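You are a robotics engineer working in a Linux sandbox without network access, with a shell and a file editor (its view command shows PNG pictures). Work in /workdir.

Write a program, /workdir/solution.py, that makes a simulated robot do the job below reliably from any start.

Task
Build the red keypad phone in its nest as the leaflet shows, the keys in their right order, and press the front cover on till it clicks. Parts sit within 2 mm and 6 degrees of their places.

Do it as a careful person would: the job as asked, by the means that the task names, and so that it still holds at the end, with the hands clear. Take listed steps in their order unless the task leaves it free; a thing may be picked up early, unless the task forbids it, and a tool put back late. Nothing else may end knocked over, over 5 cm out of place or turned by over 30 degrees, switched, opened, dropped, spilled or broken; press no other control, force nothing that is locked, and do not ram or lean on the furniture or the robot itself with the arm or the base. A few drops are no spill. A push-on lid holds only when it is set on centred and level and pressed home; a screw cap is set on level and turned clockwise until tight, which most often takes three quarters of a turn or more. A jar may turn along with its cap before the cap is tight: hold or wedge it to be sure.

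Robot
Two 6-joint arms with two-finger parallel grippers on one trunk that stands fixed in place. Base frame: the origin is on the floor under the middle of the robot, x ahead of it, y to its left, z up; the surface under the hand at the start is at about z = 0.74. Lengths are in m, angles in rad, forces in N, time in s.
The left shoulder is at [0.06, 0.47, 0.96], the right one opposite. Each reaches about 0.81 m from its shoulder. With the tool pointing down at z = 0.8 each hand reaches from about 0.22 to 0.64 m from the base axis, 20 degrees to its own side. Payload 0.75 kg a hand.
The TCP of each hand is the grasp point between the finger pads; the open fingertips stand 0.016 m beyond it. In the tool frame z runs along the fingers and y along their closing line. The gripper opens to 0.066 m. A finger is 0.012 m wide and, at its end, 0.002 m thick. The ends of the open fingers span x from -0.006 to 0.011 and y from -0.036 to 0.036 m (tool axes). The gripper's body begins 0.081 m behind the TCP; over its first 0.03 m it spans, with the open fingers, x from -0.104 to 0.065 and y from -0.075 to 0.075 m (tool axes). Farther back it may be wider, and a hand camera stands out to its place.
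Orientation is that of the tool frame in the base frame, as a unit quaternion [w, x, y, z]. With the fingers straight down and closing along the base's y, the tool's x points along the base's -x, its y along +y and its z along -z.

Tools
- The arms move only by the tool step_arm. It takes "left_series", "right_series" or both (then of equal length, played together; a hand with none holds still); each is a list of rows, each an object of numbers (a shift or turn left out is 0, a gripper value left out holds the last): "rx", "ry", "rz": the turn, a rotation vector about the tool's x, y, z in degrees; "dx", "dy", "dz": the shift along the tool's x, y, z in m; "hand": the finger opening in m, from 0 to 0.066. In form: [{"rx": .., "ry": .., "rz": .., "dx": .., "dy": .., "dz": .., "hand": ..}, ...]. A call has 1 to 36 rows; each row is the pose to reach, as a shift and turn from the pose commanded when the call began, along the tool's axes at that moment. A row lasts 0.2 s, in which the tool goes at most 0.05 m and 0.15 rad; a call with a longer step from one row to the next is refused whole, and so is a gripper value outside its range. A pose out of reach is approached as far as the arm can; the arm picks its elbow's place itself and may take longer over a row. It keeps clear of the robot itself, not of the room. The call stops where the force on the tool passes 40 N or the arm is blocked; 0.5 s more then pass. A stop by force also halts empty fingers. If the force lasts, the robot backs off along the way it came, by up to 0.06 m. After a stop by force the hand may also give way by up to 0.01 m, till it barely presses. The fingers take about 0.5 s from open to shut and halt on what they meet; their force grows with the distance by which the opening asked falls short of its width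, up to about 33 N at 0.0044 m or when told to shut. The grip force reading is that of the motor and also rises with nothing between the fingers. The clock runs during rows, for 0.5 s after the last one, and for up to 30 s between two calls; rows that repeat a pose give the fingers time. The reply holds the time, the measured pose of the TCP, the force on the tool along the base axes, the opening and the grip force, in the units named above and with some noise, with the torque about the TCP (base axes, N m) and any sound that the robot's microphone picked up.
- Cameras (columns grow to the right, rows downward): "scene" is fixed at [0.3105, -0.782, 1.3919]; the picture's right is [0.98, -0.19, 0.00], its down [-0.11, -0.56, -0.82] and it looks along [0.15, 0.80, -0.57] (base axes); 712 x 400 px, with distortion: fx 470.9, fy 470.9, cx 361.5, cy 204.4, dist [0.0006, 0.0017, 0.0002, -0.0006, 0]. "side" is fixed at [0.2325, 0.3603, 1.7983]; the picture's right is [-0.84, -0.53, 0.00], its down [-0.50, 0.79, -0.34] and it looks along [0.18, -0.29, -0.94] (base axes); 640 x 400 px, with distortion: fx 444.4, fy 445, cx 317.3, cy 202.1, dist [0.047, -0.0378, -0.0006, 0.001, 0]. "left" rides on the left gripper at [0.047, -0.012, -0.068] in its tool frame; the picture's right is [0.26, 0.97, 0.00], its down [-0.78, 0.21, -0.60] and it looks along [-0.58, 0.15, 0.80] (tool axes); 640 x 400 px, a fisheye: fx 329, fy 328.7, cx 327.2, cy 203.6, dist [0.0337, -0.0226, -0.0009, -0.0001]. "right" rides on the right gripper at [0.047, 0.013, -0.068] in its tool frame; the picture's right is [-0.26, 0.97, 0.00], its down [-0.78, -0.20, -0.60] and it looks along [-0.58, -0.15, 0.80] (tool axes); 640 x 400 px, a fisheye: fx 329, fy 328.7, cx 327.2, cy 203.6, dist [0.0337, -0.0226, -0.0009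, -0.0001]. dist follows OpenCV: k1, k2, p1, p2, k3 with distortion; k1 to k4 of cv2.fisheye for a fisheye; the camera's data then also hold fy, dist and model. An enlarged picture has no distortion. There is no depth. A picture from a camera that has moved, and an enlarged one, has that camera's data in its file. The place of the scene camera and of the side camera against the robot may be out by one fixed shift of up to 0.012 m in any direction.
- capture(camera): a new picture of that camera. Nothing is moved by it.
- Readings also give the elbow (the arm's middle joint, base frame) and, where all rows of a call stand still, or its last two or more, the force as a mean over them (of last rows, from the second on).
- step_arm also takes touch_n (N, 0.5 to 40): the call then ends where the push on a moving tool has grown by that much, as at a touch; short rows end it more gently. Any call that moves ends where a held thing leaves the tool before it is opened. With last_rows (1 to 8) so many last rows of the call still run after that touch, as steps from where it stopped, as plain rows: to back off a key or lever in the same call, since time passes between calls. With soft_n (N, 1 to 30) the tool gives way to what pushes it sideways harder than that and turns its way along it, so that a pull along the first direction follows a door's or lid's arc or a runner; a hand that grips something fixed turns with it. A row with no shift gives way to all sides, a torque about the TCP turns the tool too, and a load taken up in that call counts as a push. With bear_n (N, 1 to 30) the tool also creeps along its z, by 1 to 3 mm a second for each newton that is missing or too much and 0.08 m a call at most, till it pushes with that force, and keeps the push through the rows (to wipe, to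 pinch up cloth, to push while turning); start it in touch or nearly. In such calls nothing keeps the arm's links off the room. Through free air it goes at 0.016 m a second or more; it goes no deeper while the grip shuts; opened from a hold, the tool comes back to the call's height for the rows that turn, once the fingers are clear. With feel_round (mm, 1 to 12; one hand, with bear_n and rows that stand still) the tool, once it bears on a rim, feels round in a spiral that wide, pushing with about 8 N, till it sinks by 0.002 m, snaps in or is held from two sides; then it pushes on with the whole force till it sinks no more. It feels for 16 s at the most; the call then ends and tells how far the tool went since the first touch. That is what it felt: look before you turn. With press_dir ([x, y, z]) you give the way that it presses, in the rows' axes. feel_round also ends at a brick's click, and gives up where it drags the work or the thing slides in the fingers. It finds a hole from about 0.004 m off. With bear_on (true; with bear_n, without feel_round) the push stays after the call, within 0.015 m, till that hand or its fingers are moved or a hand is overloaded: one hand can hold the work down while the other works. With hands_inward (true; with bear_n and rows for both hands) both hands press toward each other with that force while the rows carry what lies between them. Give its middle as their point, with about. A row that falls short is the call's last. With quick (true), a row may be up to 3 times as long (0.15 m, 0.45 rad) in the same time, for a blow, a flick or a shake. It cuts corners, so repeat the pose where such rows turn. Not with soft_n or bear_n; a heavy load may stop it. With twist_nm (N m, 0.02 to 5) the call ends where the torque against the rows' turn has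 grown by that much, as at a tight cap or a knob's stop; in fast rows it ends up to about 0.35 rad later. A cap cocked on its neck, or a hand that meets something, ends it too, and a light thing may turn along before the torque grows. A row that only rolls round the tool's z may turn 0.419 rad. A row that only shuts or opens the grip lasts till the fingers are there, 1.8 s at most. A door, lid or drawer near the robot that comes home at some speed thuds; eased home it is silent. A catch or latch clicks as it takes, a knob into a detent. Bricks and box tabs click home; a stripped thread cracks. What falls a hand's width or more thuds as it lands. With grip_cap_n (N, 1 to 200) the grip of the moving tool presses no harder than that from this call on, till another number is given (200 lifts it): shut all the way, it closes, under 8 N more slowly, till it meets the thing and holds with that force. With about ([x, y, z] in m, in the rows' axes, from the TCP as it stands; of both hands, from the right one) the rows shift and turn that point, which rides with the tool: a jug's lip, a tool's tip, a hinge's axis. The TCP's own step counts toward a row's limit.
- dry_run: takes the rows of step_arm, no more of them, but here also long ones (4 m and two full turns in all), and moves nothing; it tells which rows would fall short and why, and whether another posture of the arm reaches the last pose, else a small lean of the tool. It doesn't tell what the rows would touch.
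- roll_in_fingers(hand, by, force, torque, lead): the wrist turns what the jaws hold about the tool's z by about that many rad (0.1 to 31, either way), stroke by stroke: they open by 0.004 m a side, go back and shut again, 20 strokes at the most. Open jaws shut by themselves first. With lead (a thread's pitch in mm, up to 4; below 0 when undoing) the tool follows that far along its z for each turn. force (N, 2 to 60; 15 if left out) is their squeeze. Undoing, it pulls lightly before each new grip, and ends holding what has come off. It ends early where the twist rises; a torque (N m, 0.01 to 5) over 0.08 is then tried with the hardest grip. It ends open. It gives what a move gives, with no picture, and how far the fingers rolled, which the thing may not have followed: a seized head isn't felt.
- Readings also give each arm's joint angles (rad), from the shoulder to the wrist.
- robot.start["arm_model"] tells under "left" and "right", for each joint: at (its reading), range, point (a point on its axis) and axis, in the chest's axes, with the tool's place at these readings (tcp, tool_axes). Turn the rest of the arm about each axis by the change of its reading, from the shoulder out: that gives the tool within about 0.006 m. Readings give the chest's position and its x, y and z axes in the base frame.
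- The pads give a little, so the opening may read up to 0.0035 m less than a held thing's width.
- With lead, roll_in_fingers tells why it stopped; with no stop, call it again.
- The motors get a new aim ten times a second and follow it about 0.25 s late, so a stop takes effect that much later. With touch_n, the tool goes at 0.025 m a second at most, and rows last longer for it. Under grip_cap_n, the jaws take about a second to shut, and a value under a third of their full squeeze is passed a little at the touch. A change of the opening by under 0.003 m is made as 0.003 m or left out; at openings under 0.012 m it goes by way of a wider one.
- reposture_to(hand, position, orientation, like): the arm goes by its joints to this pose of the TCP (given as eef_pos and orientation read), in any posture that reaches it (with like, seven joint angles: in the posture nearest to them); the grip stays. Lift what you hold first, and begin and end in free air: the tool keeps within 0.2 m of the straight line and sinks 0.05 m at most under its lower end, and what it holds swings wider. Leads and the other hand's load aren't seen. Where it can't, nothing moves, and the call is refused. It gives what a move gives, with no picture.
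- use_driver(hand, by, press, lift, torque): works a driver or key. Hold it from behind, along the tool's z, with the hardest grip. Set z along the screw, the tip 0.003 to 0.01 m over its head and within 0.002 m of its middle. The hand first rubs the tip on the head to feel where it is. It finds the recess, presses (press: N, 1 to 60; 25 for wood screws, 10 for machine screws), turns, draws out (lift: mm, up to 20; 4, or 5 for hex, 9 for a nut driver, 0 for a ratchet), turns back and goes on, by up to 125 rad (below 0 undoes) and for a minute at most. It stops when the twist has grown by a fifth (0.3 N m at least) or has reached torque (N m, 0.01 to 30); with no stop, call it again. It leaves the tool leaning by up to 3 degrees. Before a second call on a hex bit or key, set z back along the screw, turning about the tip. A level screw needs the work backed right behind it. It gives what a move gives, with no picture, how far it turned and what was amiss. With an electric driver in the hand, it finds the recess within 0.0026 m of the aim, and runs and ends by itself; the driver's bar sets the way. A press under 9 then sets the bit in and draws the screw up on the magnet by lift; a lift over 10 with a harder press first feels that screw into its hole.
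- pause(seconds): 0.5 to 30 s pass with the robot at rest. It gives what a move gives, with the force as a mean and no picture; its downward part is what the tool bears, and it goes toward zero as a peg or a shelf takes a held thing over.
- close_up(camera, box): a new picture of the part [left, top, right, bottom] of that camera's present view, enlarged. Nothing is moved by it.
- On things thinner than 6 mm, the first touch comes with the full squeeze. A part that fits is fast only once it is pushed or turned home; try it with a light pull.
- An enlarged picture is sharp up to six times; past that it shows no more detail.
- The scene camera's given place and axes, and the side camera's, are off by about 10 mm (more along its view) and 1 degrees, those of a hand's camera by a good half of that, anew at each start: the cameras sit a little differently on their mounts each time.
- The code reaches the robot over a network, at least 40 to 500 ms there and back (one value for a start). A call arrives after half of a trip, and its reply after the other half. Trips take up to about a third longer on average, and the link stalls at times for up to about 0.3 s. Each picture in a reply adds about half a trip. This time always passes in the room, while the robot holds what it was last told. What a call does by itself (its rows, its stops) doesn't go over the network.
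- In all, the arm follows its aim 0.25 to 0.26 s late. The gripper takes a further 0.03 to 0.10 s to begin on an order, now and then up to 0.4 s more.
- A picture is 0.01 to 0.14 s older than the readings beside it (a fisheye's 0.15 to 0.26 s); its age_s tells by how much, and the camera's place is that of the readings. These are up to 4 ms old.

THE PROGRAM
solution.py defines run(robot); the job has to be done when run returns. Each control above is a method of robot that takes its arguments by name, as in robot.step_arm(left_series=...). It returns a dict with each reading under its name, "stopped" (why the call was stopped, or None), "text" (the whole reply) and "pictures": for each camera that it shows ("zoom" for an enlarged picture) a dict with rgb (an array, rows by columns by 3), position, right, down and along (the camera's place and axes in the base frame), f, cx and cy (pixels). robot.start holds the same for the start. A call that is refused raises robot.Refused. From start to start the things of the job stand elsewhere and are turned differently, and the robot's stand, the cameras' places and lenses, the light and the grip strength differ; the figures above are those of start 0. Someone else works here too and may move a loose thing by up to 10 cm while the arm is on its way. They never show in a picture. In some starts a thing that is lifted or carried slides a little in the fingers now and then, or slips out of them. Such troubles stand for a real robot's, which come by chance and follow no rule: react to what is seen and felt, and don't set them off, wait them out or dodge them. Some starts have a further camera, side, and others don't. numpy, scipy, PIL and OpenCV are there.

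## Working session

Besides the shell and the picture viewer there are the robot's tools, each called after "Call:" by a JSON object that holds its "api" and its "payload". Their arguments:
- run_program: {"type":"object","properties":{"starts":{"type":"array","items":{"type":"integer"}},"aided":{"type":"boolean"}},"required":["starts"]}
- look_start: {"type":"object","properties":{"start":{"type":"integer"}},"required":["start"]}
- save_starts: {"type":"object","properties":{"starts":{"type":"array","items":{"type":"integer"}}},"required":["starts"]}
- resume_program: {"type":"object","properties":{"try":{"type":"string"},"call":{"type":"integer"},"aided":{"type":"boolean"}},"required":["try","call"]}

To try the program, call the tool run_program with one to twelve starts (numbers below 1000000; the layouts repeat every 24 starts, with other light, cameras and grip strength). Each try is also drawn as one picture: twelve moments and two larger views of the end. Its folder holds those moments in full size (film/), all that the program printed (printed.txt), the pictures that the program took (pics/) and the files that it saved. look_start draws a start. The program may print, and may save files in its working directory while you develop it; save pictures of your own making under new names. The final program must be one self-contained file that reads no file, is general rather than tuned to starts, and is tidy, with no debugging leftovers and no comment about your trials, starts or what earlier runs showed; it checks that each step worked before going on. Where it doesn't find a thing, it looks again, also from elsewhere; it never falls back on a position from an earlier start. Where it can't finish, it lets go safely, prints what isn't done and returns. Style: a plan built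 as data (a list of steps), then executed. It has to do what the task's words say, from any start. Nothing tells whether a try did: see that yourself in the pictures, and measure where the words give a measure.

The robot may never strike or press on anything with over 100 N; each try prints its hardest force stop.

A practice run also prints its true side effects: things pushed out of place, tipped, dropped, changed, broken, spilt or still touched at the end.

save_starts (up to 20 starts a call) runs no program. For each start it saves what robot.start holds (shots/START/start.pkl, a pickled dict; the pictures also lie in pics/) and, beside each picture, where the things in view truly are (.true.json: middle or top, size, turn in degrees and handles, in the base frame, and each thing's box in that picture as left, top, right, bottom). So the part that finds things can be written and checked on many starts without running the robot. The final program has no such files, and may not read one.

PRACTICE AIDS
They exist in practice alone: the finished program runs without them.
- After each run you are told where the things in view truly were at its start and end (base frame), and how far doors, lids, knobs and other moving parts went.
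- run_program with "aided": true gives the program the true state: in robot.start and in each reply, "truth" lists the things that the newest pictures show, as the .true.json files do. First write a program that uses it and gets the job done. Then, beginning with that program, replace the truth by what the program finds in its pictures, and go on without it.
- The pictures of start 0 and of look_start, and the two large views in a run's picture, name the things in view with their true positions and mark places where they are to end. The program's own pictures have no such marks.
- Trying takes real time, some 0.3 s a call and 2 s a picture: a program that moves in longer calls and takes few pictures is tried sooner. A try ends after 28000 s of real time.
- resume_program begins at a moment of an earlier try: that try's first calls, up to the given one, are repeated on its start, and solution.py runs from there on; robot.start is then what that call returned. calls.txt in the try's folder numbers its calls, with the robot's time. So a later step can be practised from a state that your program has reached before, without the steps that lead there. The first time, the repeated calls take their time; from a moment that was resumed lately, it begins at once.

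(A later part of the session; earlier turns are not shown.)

View /workdir/runs/004_start0/pics/001_zoom.png

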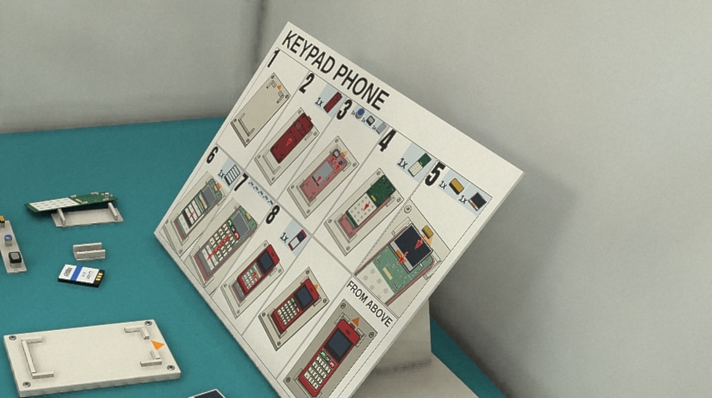

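View /workdir/runs/004_start0/pics/006_zoom.png

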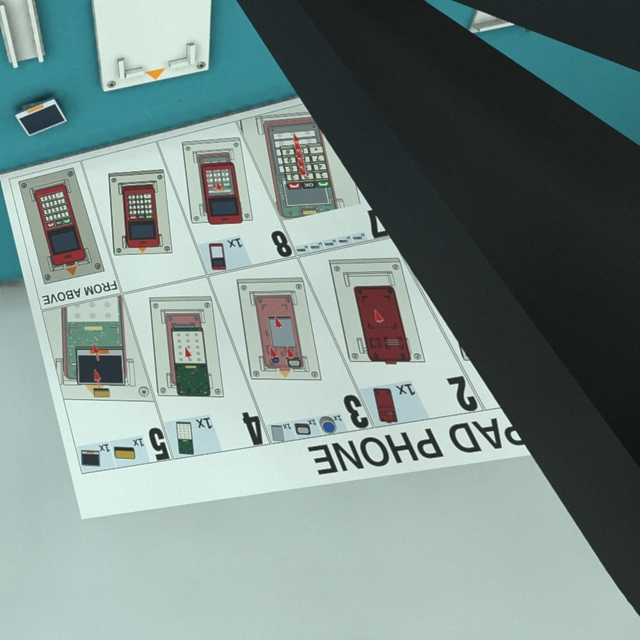

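View /workdir/runs/004_start0/pics/008_zoom.png

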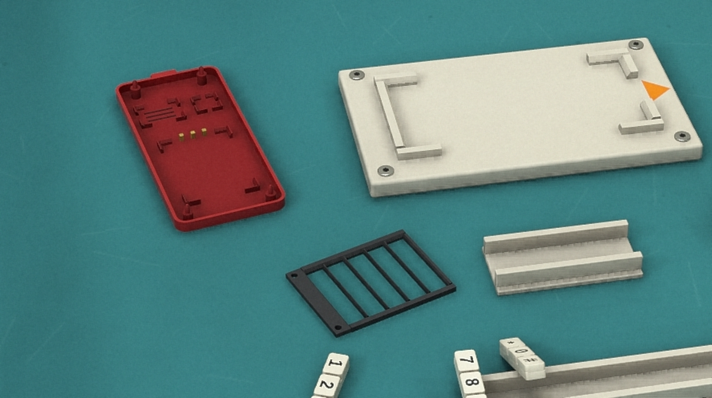

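View /workdir/runs/004_start0/pics/013_zoom.png

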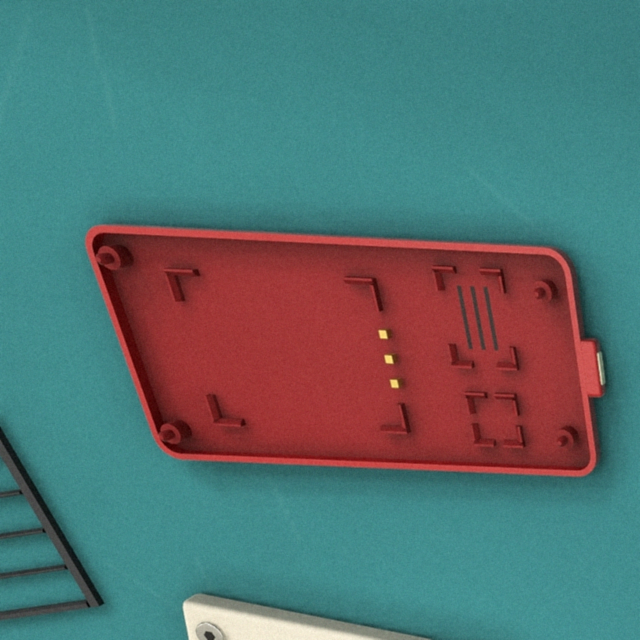

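View /workdir/runs/004_start0/pics/014_zoom.png

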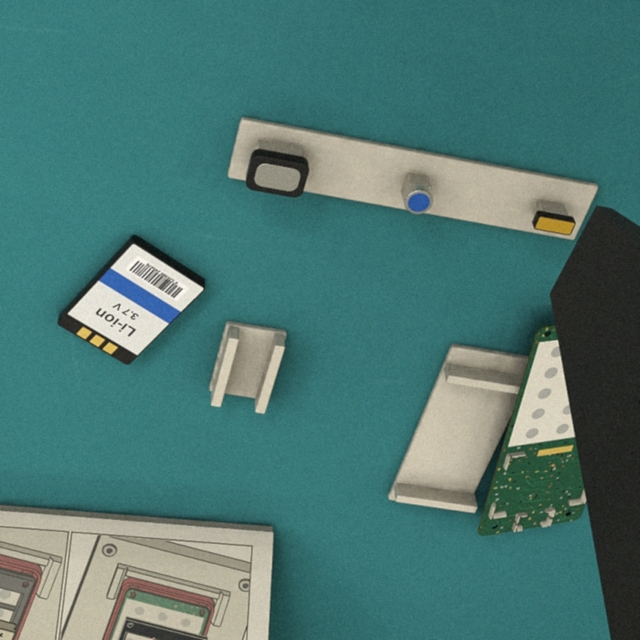

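View /workdir/runs/004_start0/pics/015_zoom.png

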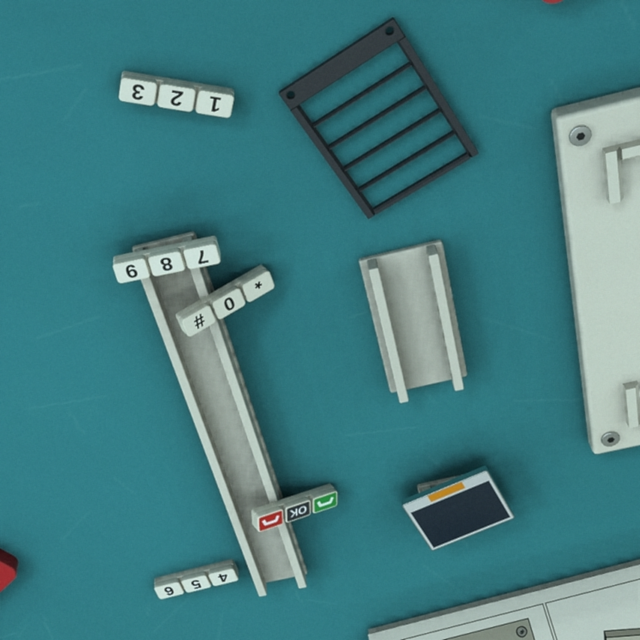

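View /workdir/runs/004_start0/film.png

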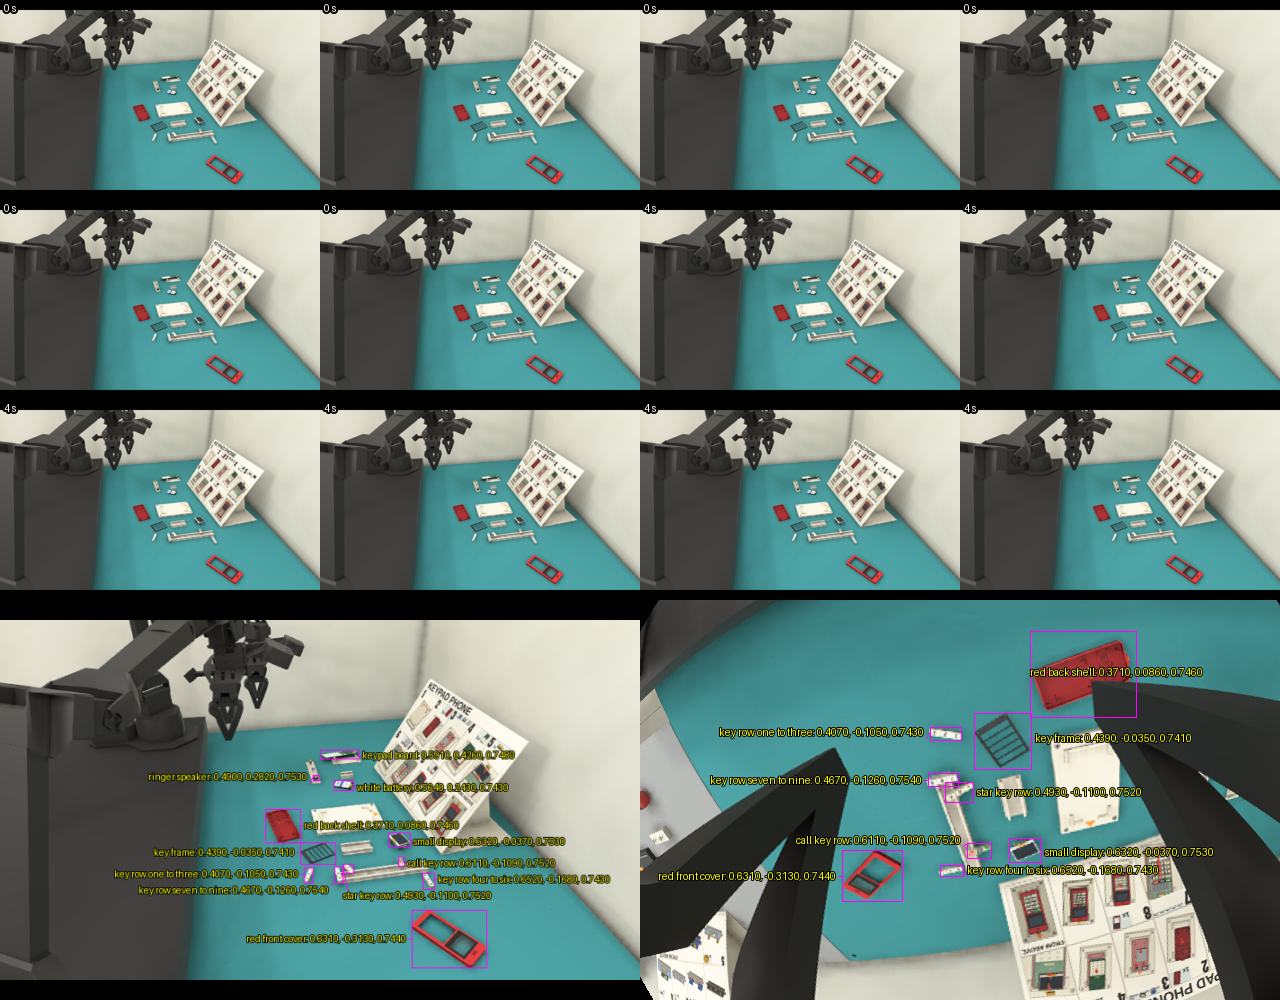

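```bash
cd /workdir; cat > solution.py <<'E'
import numpy as np
from PIL import Image
from scipy.spatial.transform import Rotation as R
def run(robot):
    r=robot.start
    # bring the right hand before the leaflet
    rows=[dict(dx=-0.2*i/12,dy=0.17*i/12,dz=0.05*i/12,ry=-25*i/12) for i in range(1,13)]
    lrows=[dict(dy=0.15*i/12) for i in range(1,13)]
    print(robot.dry_run(right_series=rows)['text'])
    r=robot.step_arm(right_series=rows,left_series=lrows)
    print(r['text']); print(r.keys(), r['pictures'].keys())
    r=robot.capture(camera='right'); print(r['text']); print(r.keys())
    r=robot.pause(seconds=0.5); print(r['text']); print(r.keys())
E

```

```text
(no output)
```

Call:
{"api": "run_program", "payload": {"starts": [0], "aided": true}}

```text
start 0: the program ran to its end; ended at 3 s after 4 calls; force stops 0; side effects: none; picture: runs/005_start0/film.png
truly, at the start (base frame, m): red back shell middle [0.371, 0.086, 0.746], turned 10.0 degrees; white battery middle [0.564, 0.243, 0.743], turned -117.0 degrees; ringer speaker middle [0.49, 0.282, 0.753], turned -90.0 degrees; keypad board middle [0.591, 0.426, 0.748], turned -82.0 degrees; small display middle [0.632, -0.037, 0.753], turned -75.0 degrees; earpiece middle [0.49, 0.382, 0.753], turned -90.0 degrees; key frame middle [0.439, -0.035, 0.741], turned -70.0 degrees; call key row middle [0.611, -0.109, 0.752], turned -104.0 degrees; key row one to three middle [0.407, -0.105, 0.743], turned -115.0 degrees; key row four to six middle [0.652, -0.168, 0.743], turned -87.0 degrees; key row seven to nine middle [0.467, -0.126, 0.754], turned -92.0 degrees; star key row middle [0.493, -0.11, 0.752], turned -86.0 degrees; red front cover middle [0.631, -0.313, 0.744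], turned -146.0 degrees
truly, at the end (base frame, m): red back shell middle [0.371, 0.086, 0.746], turned 10.0 degrees; white battery middle [0.564, 0.243, 0.743], turned -117.0 degrees; ringer speaker middle [0.49, 0.282, 0.753], turned -90.0 degrees; vibration motor middle [0.49, 0.332, 0.753], turned -90.0 degrees; keypad board middle [0.591, 0.426, 0.748], turned -82.0 degrees; small display middle [0.632, -0.037, 0.753], turned -75.0 degrees; earpiece middle [0.49, 0.382, 0.753], turned -90.0 degrees; key frame middle [0.439, -0.035, 0.741], turned -70.0 degrees; call key row middle [0.611, -0.109, 0.752], turned -104.0 degrees; key row one to three middle [0.407, -0.105, 0.743], turned -115.0 degrees; key row four to six middle [0.652, -0.168, 0.743], turned -87.0 degrees; key row seven to nine middle [0.467, -0.126, 0.754], turned -92.0 degrees; star key row middle [0.493, -0.11, 0.752], turned -86.0 degrees; red front cover middle [0.631, -0.313, 0.744], turned -146.0 degrees

left_elbow: [0.0999, 0.444, 1.262]
right_eef_pos: [0.335, -0.0116, 1.0689]
right_orientation: [0.059, -0.002, 0.998, 0.004]
right_force: [-0.6, -2.5, 1.0]
right_torque: [-0.07, 0.06, 0.01]
right_opening: 0.0659
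right_grasp_force: 0.0
right_joint angles: [1.068, 0.791, 0.0, 0.3, -0.108, 1.984, 1.016]
right_elbow: [0.1831, -0.246, 1.1292]
right hand out of reach, approached as far as the arm can: row 4 (row 4: the arm is stretched; short by 0.017 m and 0.017 rad)
left joints allow a turn about the tool's z of: [3.491, -2.443]
right joints allow a turn about the tool's z of: [1.92, -4.014]
chest position: [-0.0002, -0.0, 0.9599]
chest axes: [[1.0, 0.0, 0.0], [0.0, 1.0, 0.0], [0.0, 0.0, 1.0]]
dict_keys(['stopped', 'text', 'time', 'left_eef_pos', 'left_orientation', 'left_force', 'left_torque', 'left_opening', 'left_grasp_force', 'left_joint angles', 'left_elbow', 'right_eef_pos', 'right_orientation', 'right_force', 'right_torque', 'right_opening', 'right_grasp_force', 'right_joint angles', 'right_elbow', 'right hand out of reach, approached as far as the arm can', "left joints allow a turn about the tool's z of", "right joints allow a turn about the tool's z of", 'chest position', 'chest axes', 'truth', 'pictures']) dict_keys([])
taken
dict_keys(['stopped', 'text', 'taken', 'truth', 'pictures'])
time: 3.1
left_eef_pos: [0.345, 0.2859, 1.0182]
left_orientation: [-0.01, 0.0, 1.0, 0.007]
left_force: [7.1, -4.6, 1.7]
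left_mean force: [6.81, -5.41, 2.68]
left_torque: [0.07, 0.14, 0.0]
left_opening: 0.0659
left_grasp_force: 0.0
left_joint angles: [0.574, -0.04, 0.0, 1.759, 0.0, 1.449, 0.572]
left_elbow: [0.0999, 0.444, 1.262]
right_eef_pos: [0.3352, -0.0116, 1.0685]
right_orientation: [0.059, -0.002, 0.998, 0.004]
right_force: [-0.4, -0.6, 3.1]
right_mean force: [-0.33, 0.4, 2.39]
right_torque: [-0.03, 0.12, 0.03]
right_opening: 0.0659
right_grasp_force: 0.1
right_joint angles: [1.068, 0.792, 0.0, 0.3, -0.108, 1.984, 1.016]
right_elbow: [0.183, -0.246, 1.128]
chest position: [-0.0002, -0.0, 0.9599]
chest axes: [[1.0, 0.0, 0.0], [0.0, 1.0, 0.0], [0.0, 0.0, 1.0]]
dict_keys(['stopped', 'text', 'time', 'left_eef_pos', 'left_orientation', 'left_force', 'left_mean force', 'left_torque', 'left_opening', 'left_grasp_force', 'left_joint angles', 'left_elbow', 'right_eef_pos', 'right_orientation', 'right_force', 'right_mean force', 'right_torque', 'right_opening', 'right_grasp_force', 'right_joint angles', 'right_elbow', 'chest position', 'chest axes', 'truth', 'pictures'])
```

```bash
cd /workdir; python3 - <<'E'
import pickle,numpy as np,cv2,scipy
print(cv2.__version__,np.__version__,scipy.__version__)
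for s in range(0,40,3):
    d=pickle.load(open(f'shots/{s}/start.pkl','rb'))
    m=d['arm_model']
    p=d['pictures']
    print(s,m['left']['point'][1],m['right']['point'][1],d['left_eef_pos'],d['right_eef_pos'],p['scene']['position'],p['scene']['f'],p['scene']['rgb'].shape,p['side']['position'],p['left']['f'],p['left']['cx'],p['left']['cy'],p['left']['dist'],p['right']['f'])
E
python3 - <<'E'
from PIL import Image
ims=[Image.open(f'/workdir/shots/{s}/pics/000_scene.png').resize((445,250)) for s in range(1,13)]
W=Image.new('RGB',(445*3,1000))
for i,m in enumerate(ims): W.paste(m,(445*(i%3),250*(i//3)))
W.save('/workdir/dev/v.png')
E
```

```text
4.12.0 2.3.5 1.16.1
0 [0.06, 0.47, 0.0] [0.06, -0.47, 0.0] [0.3443, 0.2377, 1.0201] [0.2842, -0.0586, 1.0774] [ 0.3105 -0.782   1.3919] 470.9 (400, 712, 3) [0.2325 0.3603 1.7983] 329.0 327.2 203.6 [ 0.0337 -0.0226 -0.0009 -0.0001] 329.0
3 [0.06, 0.47, 0.0] [0.06, -0.47, 0.0] [0.4462, 0.3441, 1.0215] [0.3438, -0.0831, 1.021] [ 0.278  -0.8014  1.435 ] 542.1 (400, 712, 3) [ 0.1123 -0.1325  1.8124] 329.0 327.2 203.6 [ 0.0337 -0.0226 -0.0009 -0.0001] 329.0
6 [0.06, 0.47, 0.0] [0.06, -0.47, 0.0] [0.3454, 0.2365, 1.0611] [0.2798, -0.0766, 1.0658] [ 0.1851 -0.7657  1.3623] 529.1 (400, 712, 3) [ 0.2063 -0.1977  1.7953] 329.0 327.2 203.6 [ 0.0337 -0.0226 -0.0009 -0.0001] 329.0
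9 [0.06, 0.47, 0.0] [0.06, -0.47, 0.0] [0.3536, 0.2235, 1.0499] [0.3333, -0.1206, 1.0501] [ 0.2402 -0.7153  1.5014] 542.1 (400, 712, 3) [0.105  0.4228 2.1462] 329.0 327.2 203.6 [ 0.0337 -0.0226 -0.0009 -0.0001] 329.0
12 [0.06, 0.47, 0.0] [0.06, -0.47, 0.0] [0.3882, 0.2919, 1.0508] [0.3394, -0.102, 1.0108] [ 0.7003 -0.94    1.674 ] 542.1 (400, 712, 3) [0.1693 0.0462 1.7982] 329.0 327.2 203.6 [ 0.0337 -0.0226 -0.0009 -0.0001] 329.0
15 [0.06, 0.47, 0.0] [0.06, -0.47, 0.0] [0.4549, 0.3119, 0.9842] [0.3492, -0.0536, 0.9979] [ 0.7012 -0.7372  1.9314] 507.2 (400, 712, 3) [0.2541 0.0191 1.8326] 329.0 327.2 203.6 [ 0.0337 -0.0226 -0.0009 -0.0001] 329.0
18 [0.06, 0.47, 0.0] [0.06, -0.47, 0.0] [0.355, 0.221, 1.0679] [0.2876, -0.0421, 1.0638] [ 0.1623 -0.7547  1.4516] 542.1 (400, 712, 3) [ 0.093  -0.3317  2.1336] 329.0 327.2 203.6 [ 0.0337 -0.0226 -0.0009 -0.0001] 329.0
21 [0.06, 0.47, 0.0] [0.06, -0.47, 0.0] [0.373, 0.2675, 0.9746] [0.336, -0.1122, 1.0279] [-0.4519 -1.1221  1.7915] 542.1 (400, 712, 3) [0.2509 0.2341 1.8394] 329.0 327.2 203.6 [ 0.0337 -0.0226 -0.0009 -0.0001] 329.0
24 [0.06, 0.47, 0.0] [0.06, -0.47, 0.0] [0.47, 0.3305, 1.0041] [0.2889, -0.0303, 1.0781] [ 0.1364 -0.5882  1.5812] 542.1 (400, 712, 3) [ 0.1285 -0.2114  2.166 ] 329.0 327.2 203.6 [ 0.0337 -0.0226 -0.0009 -0.0001] 329.0
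27 [0.06, 0.47, 0.0] [0.06, -0.47, 0.0] [0.3683, 0.2858, 1.026] [0.2872, -0.0413, 1.0732] [ 0.2396 -0.662   1.5925] 525.0 (400, 712, 3) [ 0.406  -0.0946  1.8782] 329.0 327.2 203.6 [ 0.0337 -0.0226 -0.0009 -0.0001] 329.0
30 [0.06, 0.47, 0.0] [0.06, -0.47, 0.0] [0.4286, 0.3581, 0.9901] [0.3719, -0.6557, 1.0058] [ 0.6911 -1.2372  1.6245] 542.1 (400, 712, 3) [0.2099 0.1105 1.8697] 329.0 327.2 203.6 [ 0.0337 -0.0226 -0.0009 -0.0001] 329.0
33 [0.06, 0.47, 0.0] [0.06, -0.47, 0.0] [0.2617, 0.1252, 1.0731] [0.3458, -0.0771, 1.0253] [ 0.6472 -0.7625  1.4175] 407.3 (400, 712, 3) [ 0.2307 -0.1295  1.8575] 329.0 327.2 203.6 [ 0.0337 -0.0226 -0.0009 -0.0001] 329.0
36 [0.06, 0.47, 0.0] [0.06, -0.47, 0.0] [0.3584, 0.2159, 1.0534] [0.346, -0.0745, 0.9778] [0.7982 0.4626 1.5933] 392.2 (400, 712, 3) [0.2433 0.3147 1.7623] 329.0 327.2 203.6 [ 0.0337 -0.0226 -0.0009 -0.0001] 329.0
39 [0.06, 0.47, 0.0] [0.06, -0.47, 0.0] [0.4289, 0.3032, 1.0007] [0.3646, -0.6691, 1.0395] [ 0.0707 -0.5301  1.7251] 542.1 (400, 712, 3) [ 0.4428 -0.0618  1.9004] 329.0 327.2 203.6 [ 0.0337 -0.0226 -0.0009 -0.0001] 329.0
```

View /workdir/dev/v.png

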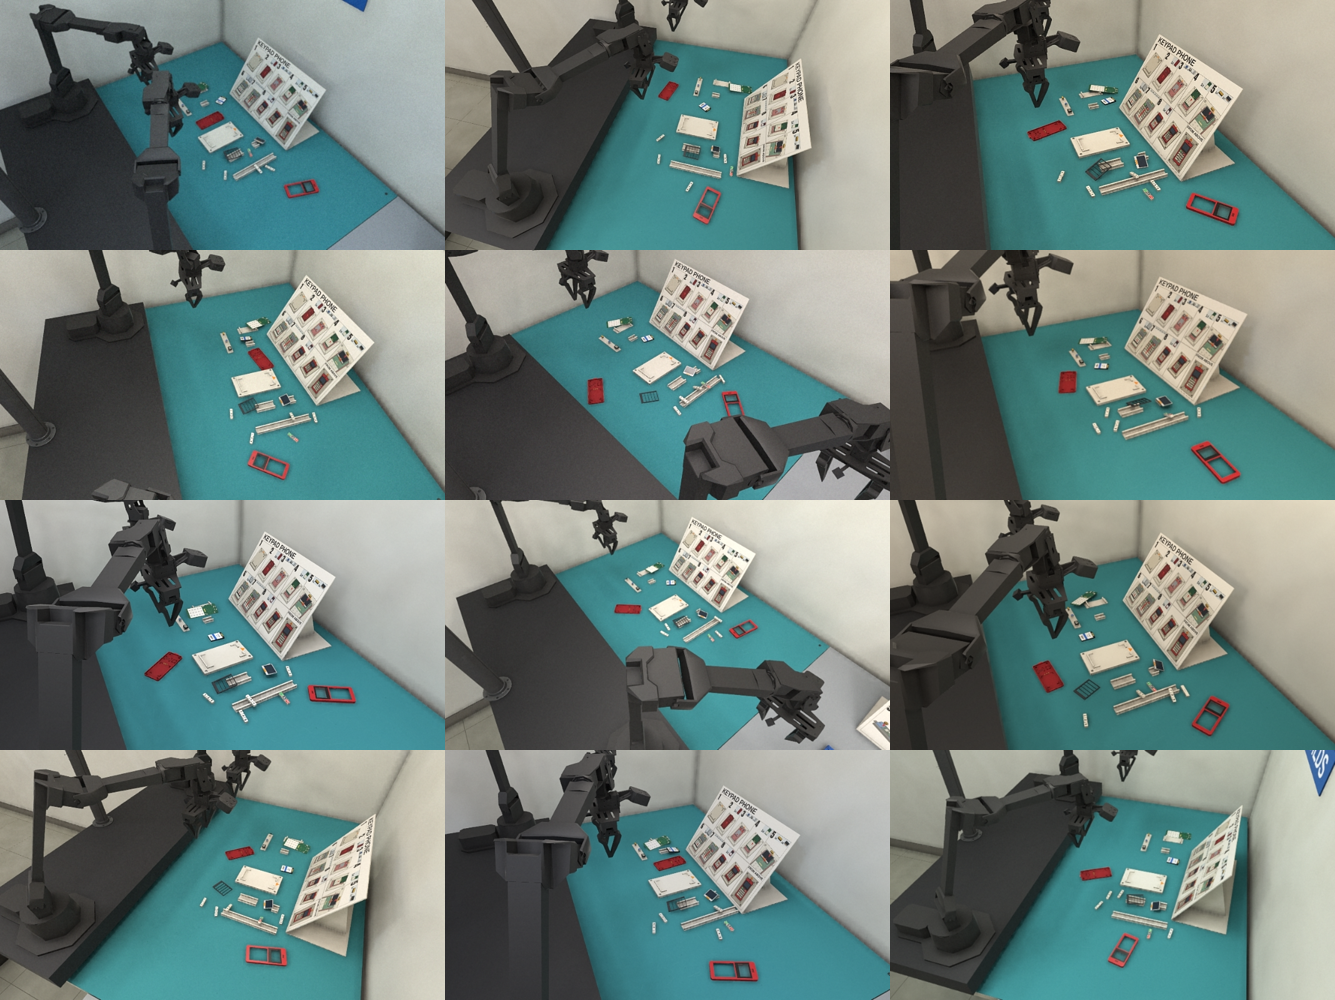

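```bash
cd /workdir; cat > dev/klib.py <<'E'
import numpy as np, pickle, cv2
from scipy.spatial.transform import Rotation as Rot
def rot(axis,a): return Rot.from_rotvec(np.asarray(axis,float)*a).as_matrix()
def RX(d): return rot([1,0,0],np.radians(d))
def RY(d): return rot([0,1,0],np.radians(d))
def RZ(d): return rot([0,0,1],np.radians(d))
def pose(R=None,p=(0,0,0)):
    T=np.eye(4); T[:3,3]=p
    if R is not None: T[:3,:3]=R
    return T
def inv(T): return pose(T[:3,:3].T,-T[:3,:3].T@T[:3,3])
def rv(R): return Rot.from_matrix(R).as_rotvec()
DOWN=np.diag([-1.,1,-1])
def tool(p,yaw=0,lean=0,roll=0):
    "lean>0: fingers point to the tool's -x (away from the camera side)"
    return pose(RZ(yaw)@DOWN@RY(-lean)@RX(roll),p)
def read_pose(r,h):
    w,x,y,z=r[h+'_orientation']
    return pose(Rot.from_quat([x,y,z,w]).as_matrix(),r[h+'_eef_pos'])
class Kin:
    def __init__(s,m):
        k=[0,1,3,4,5,6]
        s.q0=np.array(m['at'])[k]; s.rng=np.array(m['range'])[k]
        s.pt=np.array(m['point'])[k]+[0,0,0.96]; s.ax=np.array(m['axis'])[k]; s.ax/=np.linalg.norm(s.ax,axis=1)[:,None]
        s.T0=pose(Rot.from_matrix(np.array(m['tool_axes']).T).as_matrix(),np.array(m['tcp'])+[0,0,0.96])
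    def fk(s,q,full=False):
        T=np.eye(4); A=[];P=[]
        for i in range(6):
            A.append(T[:3,:3]@s.ax[i]); P.append(T[:3,:3]@s.pt[i]+T[:3,3])
            R=rot(s.ax[i],q[i]-s.q0[i]); T=T@pose(R,s.pt[i]-R@s.pt[i])
        T=T@s.T0
        return (T,np.array(A),np.array(P)) if full else T
def q6(r,h): return np.array(r[h+'_joint angles'])[[0,1,3,4,5,6]]
class Bot:
    def __init__(s,robot):
        s.r=robot; s.last=robot.start; s.log=[('start',robot.start)]
        s.cmd={h:read_pose(robot.start,h) for h in('left','right')}
    def call(s,name,**k):
        r=getattr(s.r,name)(**k)
        if 'left_eef_pos' in r: s.last=r
        s.log.append((name,k,{a:(b if a!='pictures' else {c:{d:e for d,e in p.items() if d!='rgb'} for c,p in b.items()}) for a,b in r.items() if a!='text'},{h:T.copy() for h,T in s.cmd.items()}))
        return r
    def goto(s,h,T,hand=None,step=0.03,astep=0.12,hold=0,**k):
        while True:
            C=s.cmd[h]; D=inv(C)@T; v=rv(D[:3,:3]); d=D[:3,3]
            n=max(1,int(np.ceil(max(np.linalg.norm(d)/step,np.linalg.norm(v)/astep))))
            m=min(n,36-hold)
            rows=[dict(zip(('dx','dy','dz','rx','ry','rz'),map(float,np.r_[d*i/n,np.degrees(v)*i/n]))) for i in list(range(1,m+1))+[m]*hold]
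            if hand is not None:
                for w in rows: w['hand']=hand
            s.cmd[h]=C@pose(Rot.from_rotvec(v*m/n).as_matrix(),d*m/n)
            r=s.call('step_arm',**{h+'_series':rows},**k)
            if r['stopped'] or any('reach' in a for a in r): print('!!',r['stopped'],[ (a,r[a]) for a in r if 'reach' in a]); s.cmd[h]=read_pose(r,h); return r
            if m==n: return r
    def save(s): pickle.dump(s.log[1:],open('log.pkl','wb')); pickle.dump({k:v for k,v in s.log[0][1].items() if k!='pictures'},open('start.pkl','wb'))
E
cat > dev/mk.sh <<'E'
#!/bin/bash
# mk.sh exp.py : solution.py = klib + experiment
cat /workdir/dev/klib.py "$@" > /workdir/solution.py
E
chmod +x dev/mk.sh
cat > dev/e1.py <<'E'
def run(robot):
    b=Bot(robot)
    b.goto('right',tool([0.35,-0.3,0.95],0,0))
    b.goto('left',tool([0.45,0.2,0.95],-10,10))
    b.goto('left',tool([0.56,0.14,0.96],-10,25))
    b.call('capture',camera='left')
    for box in ([150,0,350,200],[300,0,500,200],[220,130,420,330]):
        b.call('close_up',camera='left',box=box)
    b.goto('left',tool([0.56,0.08,0.96],-10,25))
    b.call('capture',camera='left')
    for box in ([150,0,350,200],[300,0,500,200],[220,130,420,330]):
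        b.call('close_up',camera='left',box=box)
    b.goto('left',tool([0.45,0.2,0.95],-10,10))
    b.goto('left',tool([0.48,0.1,0.85],0,0))
    b.call('capture',camera='left')
    b.goto('left',tool([0.48,0.1,0.85],0,0),hand=0.0,hold=5)
    b.call('capture',camera='left')
    b.call('capture',camera='scene')
    b.save()
E
dev/mk.sh dev/e1.py
```

```text
(no output)
```

Call:
{"api": "run_program", "payload": {"starts": [0]}}

```text
start 0: the program ran to its end; ended at 16 s after 18 calls; force stops 0; side effects: none; picture: runs/006_start0/film.png
truly, at the start (base frame, m): red back shell middle [0.371, 0.086, 0.746], turned 10.0 degrees; white battery middle [0.564, 0.243, 0.743], turned -117.0 degrees; ringer speaker middle [0.49, 0.282, 0.753], turned -90.0 degrees; keypad board middle [0.591, 0.426, 0.748], turned -82.0 degrees; small display middle [0.632, -0.037, 0.753], turned -75.0 degrees; earpiece middle [0.49, 0.382, 0.753], turned -90.0 degrees; key frame middle [0.439, -0.035, 0.741], turned -70.0 degrees; call key row middle [0.611, -0.109, 0.752], turned -104.0 degrees; key row one to three middle [0.407, -0.105, 0.743], turned -115.0 degrees; key row four to six middle [0.652, -0.168, 0.743], turned -87.0 degrees; key row seven to nine middle [0.467, -0.126, 0.754], turned -92.0 degrees; star key row middle [0.493, -0.11, 0.752], turned -86.0 degrees; red front cover middle [0.631, -0.313, 0.744], turned -146.0 degrees
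truly, at the end (base frame, m): red back shell middle [0.371, 0.086, 0.746], turned 10.0 degrees; white battery middle [0.564, 0.243, 0.743], turned -117.0 degrees; ringer speaker middle [0.49, 0.282, 0.753], turned -90.0 degrees; vibration motor middle [0.49, 0.332, 0.753], turned -90.0 degrees; keypad board middle [0.591, 0.426, 0.748], turned -82.0 degrees; small display middle [0.632, -0.037, 0.753], turned -75.0 degrees; earpiece middle [0.49, 0.382, 0.753], turned -90.0 degrees; key frame middle [0.439, -0.035, 0.741], turned -70.0 degrees; call key row middle [0.611, -0.109, 0.752], turned -104.0 degrees; key row one to three middle [0.407, -0.105, 0.743], turned -115.0 degrees; key row four to six middle [0.652, -0.168, 0.743], turned -87.0 degrees; key row seven to nine middle [0.467, -0.126, 0.754], turned -92.0 degrees; star key row middle [0.493, -0.11, 0.752], turned -86.0 degrees; red front cover middle [0.631, -0.313, 0.744], turned -146.0 degrees; leaflet middle [0.792, 0.123, 0.873], turned -85.0 degrees
```

```bash
cd /workdir; ls runs/006_start0 runs/006_start0/pics | tr '\n' ' '; cat runs/006_start0/printed.txt; cat > dev/mont.py <<'E'
import sys
from PIL import Image
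# mont.py cols scale files...
c=int(sys.argv[1]); sc=float(sys.argv[2]); ims=[Image.open(f).convert('RGB') for f in sys.argv[3:]]
ims=[m.resize((int(m.width*sc),int(m.height*sc)),Image.LANCZOS) for m in ims]
w=max(m.width for m in ims); h=max(m.height for m in ims)
W=Image.new('RGB',(w*c,h*((len(ims)+c-1)//c)))
for i,m in enumerate(ims): W.paste(m,(w*(i%c),h*(i//c)))
W.save('/workdir/dev/v.png')
E
cd runs/006_start0/pics; python3 /workdir/dev/mont.py 2 1 $(ls 0*_left.png | tail -n +2)
```

```text
runs/006_start0: calls.txt film film.png log.pkl pics printed.txt solution.py start.pkl  runs/006_start0/pics: 000_left.json 000_left.png 000_right.json 000_right.png 000_scene.json 000_scene.png 000_side.json 000_side.png 005_left.json 005_left.png 006_zoom.json 006_zoom.png 007_zoom.json 007_zoom.png 008_zoom.json 008_zoom.png 010_left.json 010_left.png 011_zoom.json 011_zoom.png 012_zoom.json 012_zoom.png 013_zoom.json 013_zoom.png 017_left.json 017_left.png 019_left.json 019_left.png 020_scene.json 020_scene.png 
```

View /workdir/dev/v.png

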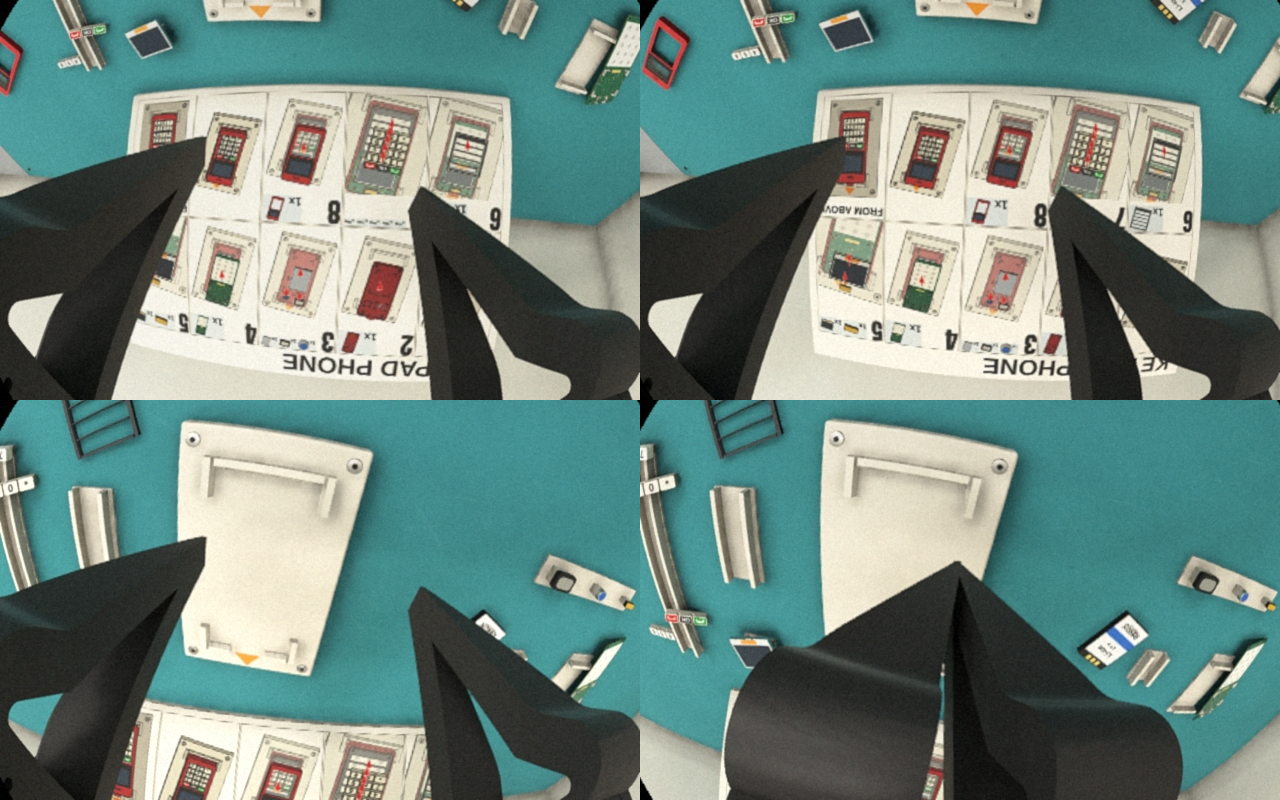

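```bash
cd /workdir/runs/006_start0/pics; python3 - <<'E'
from PIL import Image
ims=[Image.open(f'{n:03d}_zoom.png').rotate(180) for n in (7,8,6,11)]
W=Image.new('RGB',(1280,1280))
for i,m in enumerate(ims): W.paste(m,(640*(i%2),640*(i//2)))
W.save('/workdir/dev/v.png')
E
```

```text
(no output)
```

View /workdir/dev/v.png

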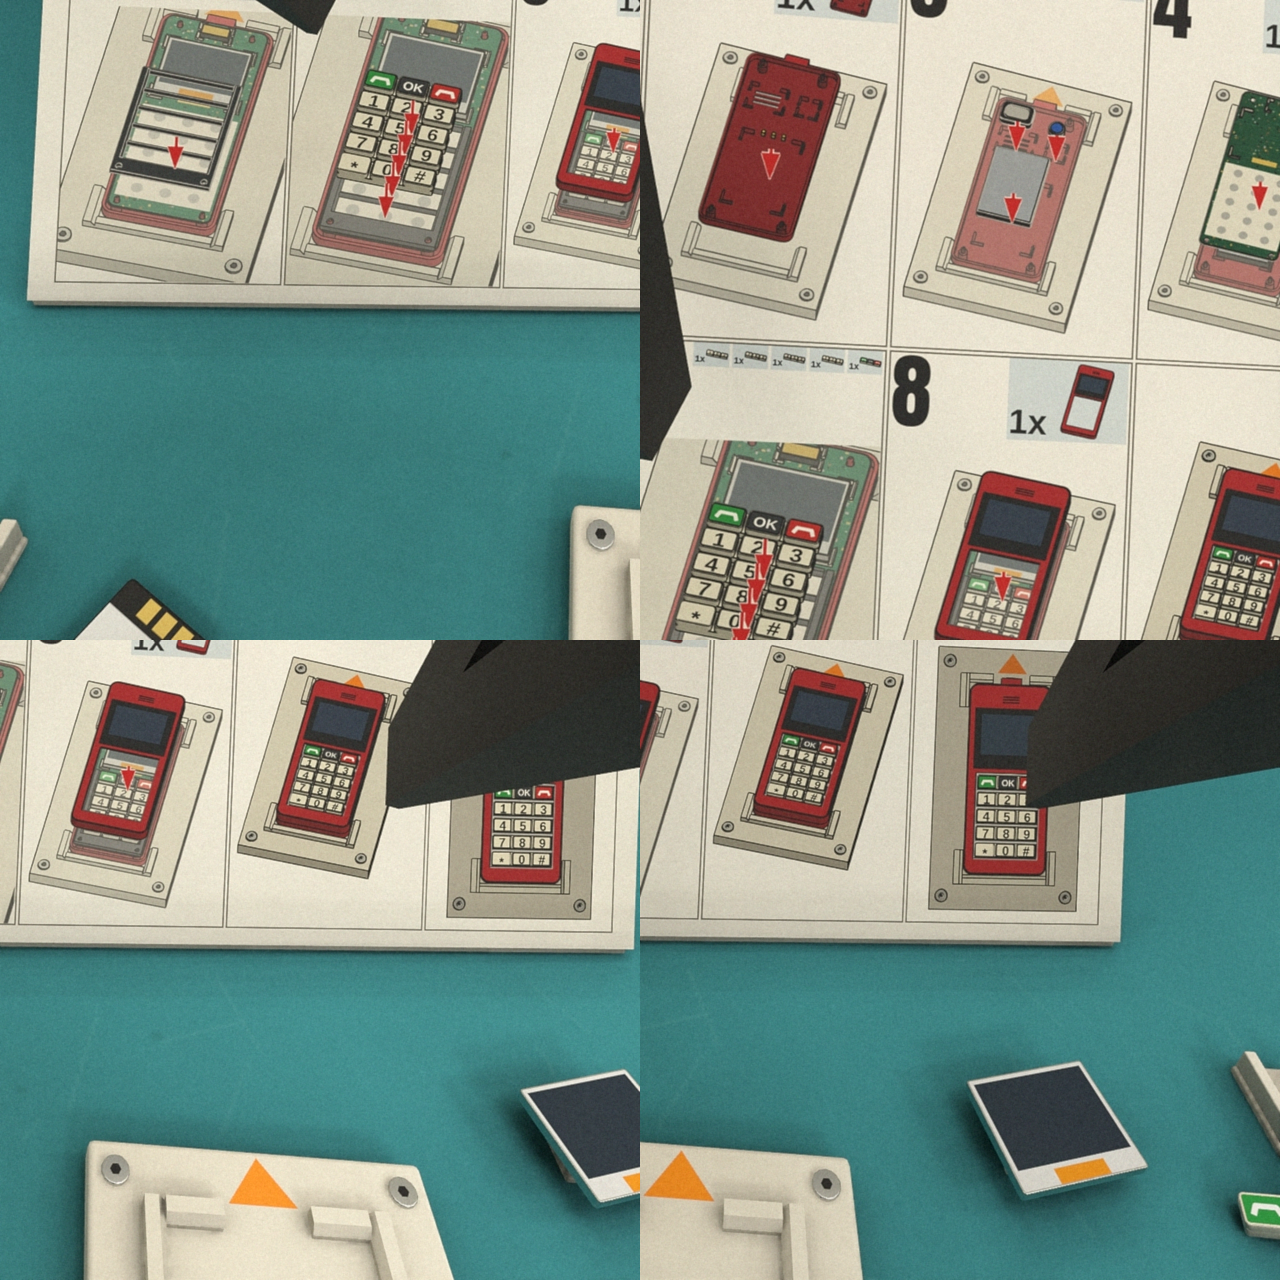

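```bash
cd /workdir; cat >> dev/klib.py <<'E'
SH={'left':np.array([0.06,0.47,0.96]),'right':np.array([0.06,-0.47,0.96])}
SG={'left':np.array([-1,1,1,-1,1,-1.]),'right':np.ones(6)}
LO=np.array([-3.05,-1.81,0.32,-3.05,-1.83,-3.03]); HI=np.array([3.05,1.22,3.1,3.05,2.19,3.03])
def rz(a): c,s=np.cos(a),np.sin(a); return np.array([[c,-s,0],[s,c,0],[0,0,1.]])
def ry(a): c,s=np.cos(a),np.sin(a); return np.array([[c,0,s],[0,1.,0],[-s,0,c]])
def fk(h,q):
    R=rz(q[0])@ry(q[1]); p=SH[h]+R@[0.06,0,0.3]; R=R@ry(q[2]); p=p+R[:,2]*0.3
    R=R@rz(q[3])@ry(q[4])@rz(q[5])
    return pose(R,p+R[:,2]*0.2)
def ik(h,T):
    w=T[:3,3]-0.2*T[:3,2]-SH[h]; r=np.hypot(w[0],w[1]); d=np.linalg.norm(w); a=np.hypot(.06,.3); o=np.arctan2(.06,.3)
    c=(d*d-a*a-.09)/(2*a*.3)
    if abs(c)>1: return None
    b=np.arccos(c); q1=np.arctan2(w[1],w[0]); q2=np.arctan2(r,w[2])-np.arctan2(.3*np.sin(b),a+.3*c)-o; q3=b+o
    M=(rz(q1)@ry(q2+q3)).T@T[:3,:3]
    q=np.array([q1,q2,q3,np.arctan2(M[1,2],M[0,2]),np.arccos(np.clip(M[2,2],-1,1)),np.arctan2(M[2,1],-M[2,0])])
    return q if np.all(q>LO) and np.all(q<HI) else None
def qc(r,h): return q6(r,h)*SG[h]
E
python3 - <<'E'
import sys; sys.path.insert(0,'dev')
from klib import *
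np.set_printoptions(precision=4,suppress=True,linewidth=160)
L=pickle.load(open('runs/006_start0/log.pkl','rb'))
for n,k,r,cmd in L:
    if n=='step_arm':
        h='left' if 'left_series' in k else 'right'
        T=read_pose(r,h); D=inv(T)@fk(h,qc(r,h))
        print(h,r['time'],'fk-read',D[:3,3]*1e3,np.degrees(rv(D[:3,:3])),'read-cmd',(T[:3,3]-cmd[h][:3,3])*1e3,'dq',np.degrees(qc(r,h)-ik(h,cmd[h])), r[h+'_force'])
    elif n=='capture' and k['camera']=='left':
        p=r['pictures']['left']; C=pose(np.array([p['right'],p['down'],p['along']]).T,p['position']); print((inv(T)@C)[:3].T.ravel())
E
```

```text
right 2.7 fk-read [ 0.0013 -0.4122  0.965 ] [0.0533 0.1878 0.0069] read-cmd [-0.6  1.4 -4.5] dq [ 0.1022  1.0384 -0.1295  0.1719  0.1458  0.0449] [6.5, 4.5, -0.1]
left 4.5 fk-read [ 0.0419 -0.4451  0.1254] [0.0096 0.0972 0.0445] read-cmd [-4.8  1.4  0.2] dq [-0.1546 -0.4821  0.6454 -0.2908  0.4369 -0.1013] [-6.7, 4.7, 0.1]
left 6.2 fk-read [-0.389  -0.3235  0.4641] [ 0.0896 -0.0371 -0.0419] read-cmd [-3.5  5.2  1.4] dq [ 0.3274 -0.7094  0.7743 -0.5308  0.6806  0.256 ] [-9.8, 7.9, -1.7]
[ 0.2539  0.9672  0.0019 -0.7738  0.2042 -0.5996 -0.5804  0.1508  0.8003  0.0475 -0.0115 -0.0674]
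left 8.6 fk-read [-0.382  -0.5907 -0.112 ] [ 0.0898 -0.0955  0.0317] read-cmd [-0.8  2.8 -0.2] dq [ 0.1794 -0.4045  0.655  -0.2356 -0.0153  0.0945] [-13.7, 11.7, -4.2]
[ 0.2542  0.9671  0.0025 -0.7748  0.2052 -0.598  -0.5788  0.1502  0.8016  0.0477 -0.0118 -0.068 ]
left 11.6 fk-read [-0.2713 -0.3186  0.6639] [0.0421 0.125  0.1092] read-cmd [ -0.7  -0.5 -12.1] dq [-0.04    1.466   0.1298 -0.1762 -0.3652  0.1852] [8.6, -6.5, -0.1]
left 13.3 fk-read [-0.3047 -0.5512  0.7507] [0.0617 0.0608 0.1147] read-cmd [-0.6  5.4 -0.3] dq [ 0.3547 -0.7923  1.7139 -0.     -0.8409  0.4693] [-11.2, 10.4, -0.4]
[ 0.2535  0.9673  0.0016 -0.7767  0.2046 -0.5957 -0.5765  0.1498  0.8032  0.0474 -0.0124 -0.0678]
left 15.9 fk-read [-0.2655  0.2106  0.309 ] [-0.053   0.0608 -0.    ] read-cmd [-0.1  3.5 -0.6] dq [ 0.2974 -0.5058  1.1409  0.     -0.5544  0.2974] [-6.8, 6.1, 0.4]
[ 0.2538  0.9673  0.0006 -0.7764  0.204  -0.5964 -0.577   0.1509  0.8027  0.0479 -0.0117 -0.0677]
```

```bash
cd /workdir; cat >> dev/klib.py <<'E'
def jmove(b,h,T,hand=None,hold=0,step=0.10,**k):
    qa=ik(h,b.cmd[h]); qb=ik(h,T) if np.ndim(T)==2 else T
    if qa is None or qb is None: print('no ik',qa,qb); return None
    n=1
    while True:
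        P=[fk(h,qa+(qb-qa)*i/n) for i in range(n+1)]
        if all(np.linalg.norm(A[:3,3]-B[:3,3])<0.04 and np.linalg.norm(rv(A[:3,:3].T@B[:3,:3]))<0.13 for A,B in zip(P,P[1:])) and np.abs(qb-qa).max()/n<0.2: break
        n+=1
    P=P[1:]+[P[-1]]*hold
    while P:
        now,P=P[:20],P[20:]
        rows=[]
        for A in now:
            D=inv(b.cmd[h])@A
            rows.append(dict(zip(('dx','dy','dz','rx','ry','rz'),map(float,np.r_[D[:3,3],np.degrees(rv(D[:3,:3]))]))))
            if hand is not None: rows[-1]['hand']=hand
        b.cmd[h]=now[-1]
        r=b.call('step_arm',**{h+'_series':rows},**k)
        if r['stopped'] or any('reach' in a for a in r): print('!!',r['stopped'],[ (a,r[a]) for a in r if 'reach' in a]); return r
    return r
CAM={'left':pose(Rot.from_matrix(np.array([[0.2538,0.9673,0.001],[-0.7755,0.2044,-0.5974],[-0.578,0.1505,0.802]]).T).as_matrix(),[0.0475,-0.012,-0.0677]),
     'right':pose(Rot.from_matrix(np.array([[-0.2578,0.9662,0.0],[-0.7755,-0.2044,-0.5974],[-0.578,-0.153,0.802]]).T).as_matrix(),[0.0475,0.013,-0.0677])}
KF=np.array([[329,0,327.2],[0,328.7,203.6],[0,0,1]]); DF=np.array([0.0337,-0.0226,-0.0009,-0.0001])
def fish(v):
    v=np.atleast_2d(v); r=np.hypot(v[:,0],v[:,1])+1e-12; t=np.arctan2(r,v[:,2]); d=t*(1+DF[0]*t**2+DF[1]*t**4+DF[2]*t**6+DF[3]*t**8)
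    return np.c_[329*d*v[:,0]/r+327.2,328.7*d*v[:,1]/r+203.6]
def zoom(b,h,p,rad):
    C=read_pose(b.last,h)@CAM[h]; v=(inv(C)@np.r_[p,1])[:3]; u=fish(v)[0]; a=329*rad/np.linalg.norm(v)
    return b.call('close_up',camera=h,box=[int(np.clip(x,0,m)) for x,m in zip((u[0]-a,u[1]-a,u[0]+a,u[1]+a),(640,400,640,400))])
def view_pose(h,p,d,dist,qnow=None,zmin=0.785):
    "tool pose whose camera sees p from direction d (unit, toward the camera), above the fingers"
    best=None
    d=np.array(d,float); d/=np.linalg.norm(d)
    for up in (10,15,20):
      for sp in range(0,360,10):
        z=-d; x=np.cross([0,1,0.001],z); x/=np.linalg.norm(x); R=np.c_[x,np.cross(z,x),z]@RZ(sp)@RX(-up)
        T=pose(R,np.array(p)+d*dist)@inv(CAM[h]); q=ik(h,T)
        if q is None or q[2]<0.5: continue
        pts=np.array([[0,y,0.016,1] for y in(-.036,.036)]+[[x,y,z,1] for x in(-.104,.065) for y in(-.075,.075) for z in(-.081,-.13)])@T.T
        if pts[:,2].min()<zmin or pts[:,0].max()>0.70: continue
        c=abs(q[3])+np.arccos(-T[2,2])*2+(0 if qnow is None else 0.3*np.abs(q-qnow).sum())
        if best is None or c<best[0]: best=(c,T)
    return None if best is None else best[1]
E
cat > dev/e2.py <<'E'
def run(robot):
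    np.set_printoptions(precision=3,suppress=True,linewidth=160)
    b=Bot(robot); h='left'
    jmove(b,'right',tool([0.35,-0.3,0.95],0,0))
    def show(t):
        r=b.last; T=read_pose(r,h); print(t,r['time'],'pos',T[:3,3]*1e3,'dq',np.degrees(qc(r,h)-ik(h,b.cmd[h])),'q',qc(r,h),r[h+'_force'])
    jmove(b,h,tool([0.48,0.1,0.82],0,15)); show('arr')
    for s in (0.5,0.5,1,2,4,8,16):
        b.call('pause',seconds=s); show('pause')
    q=ik(h,b.cmd[h])
    for j in (0,1,2,4):
        for d in (1,1,1,1,1,1,-1,-1,-1,-1,-1,-1):
            q=q.copy(); q[j]+=np.radians(0.3*d)*(1 if j!=1 else -1); jmove(b,h,q); show('j%d %d'%(j,d))
    b.save()
E
dev/mk.sh dev/e2.py
```

```text
(no output)
```

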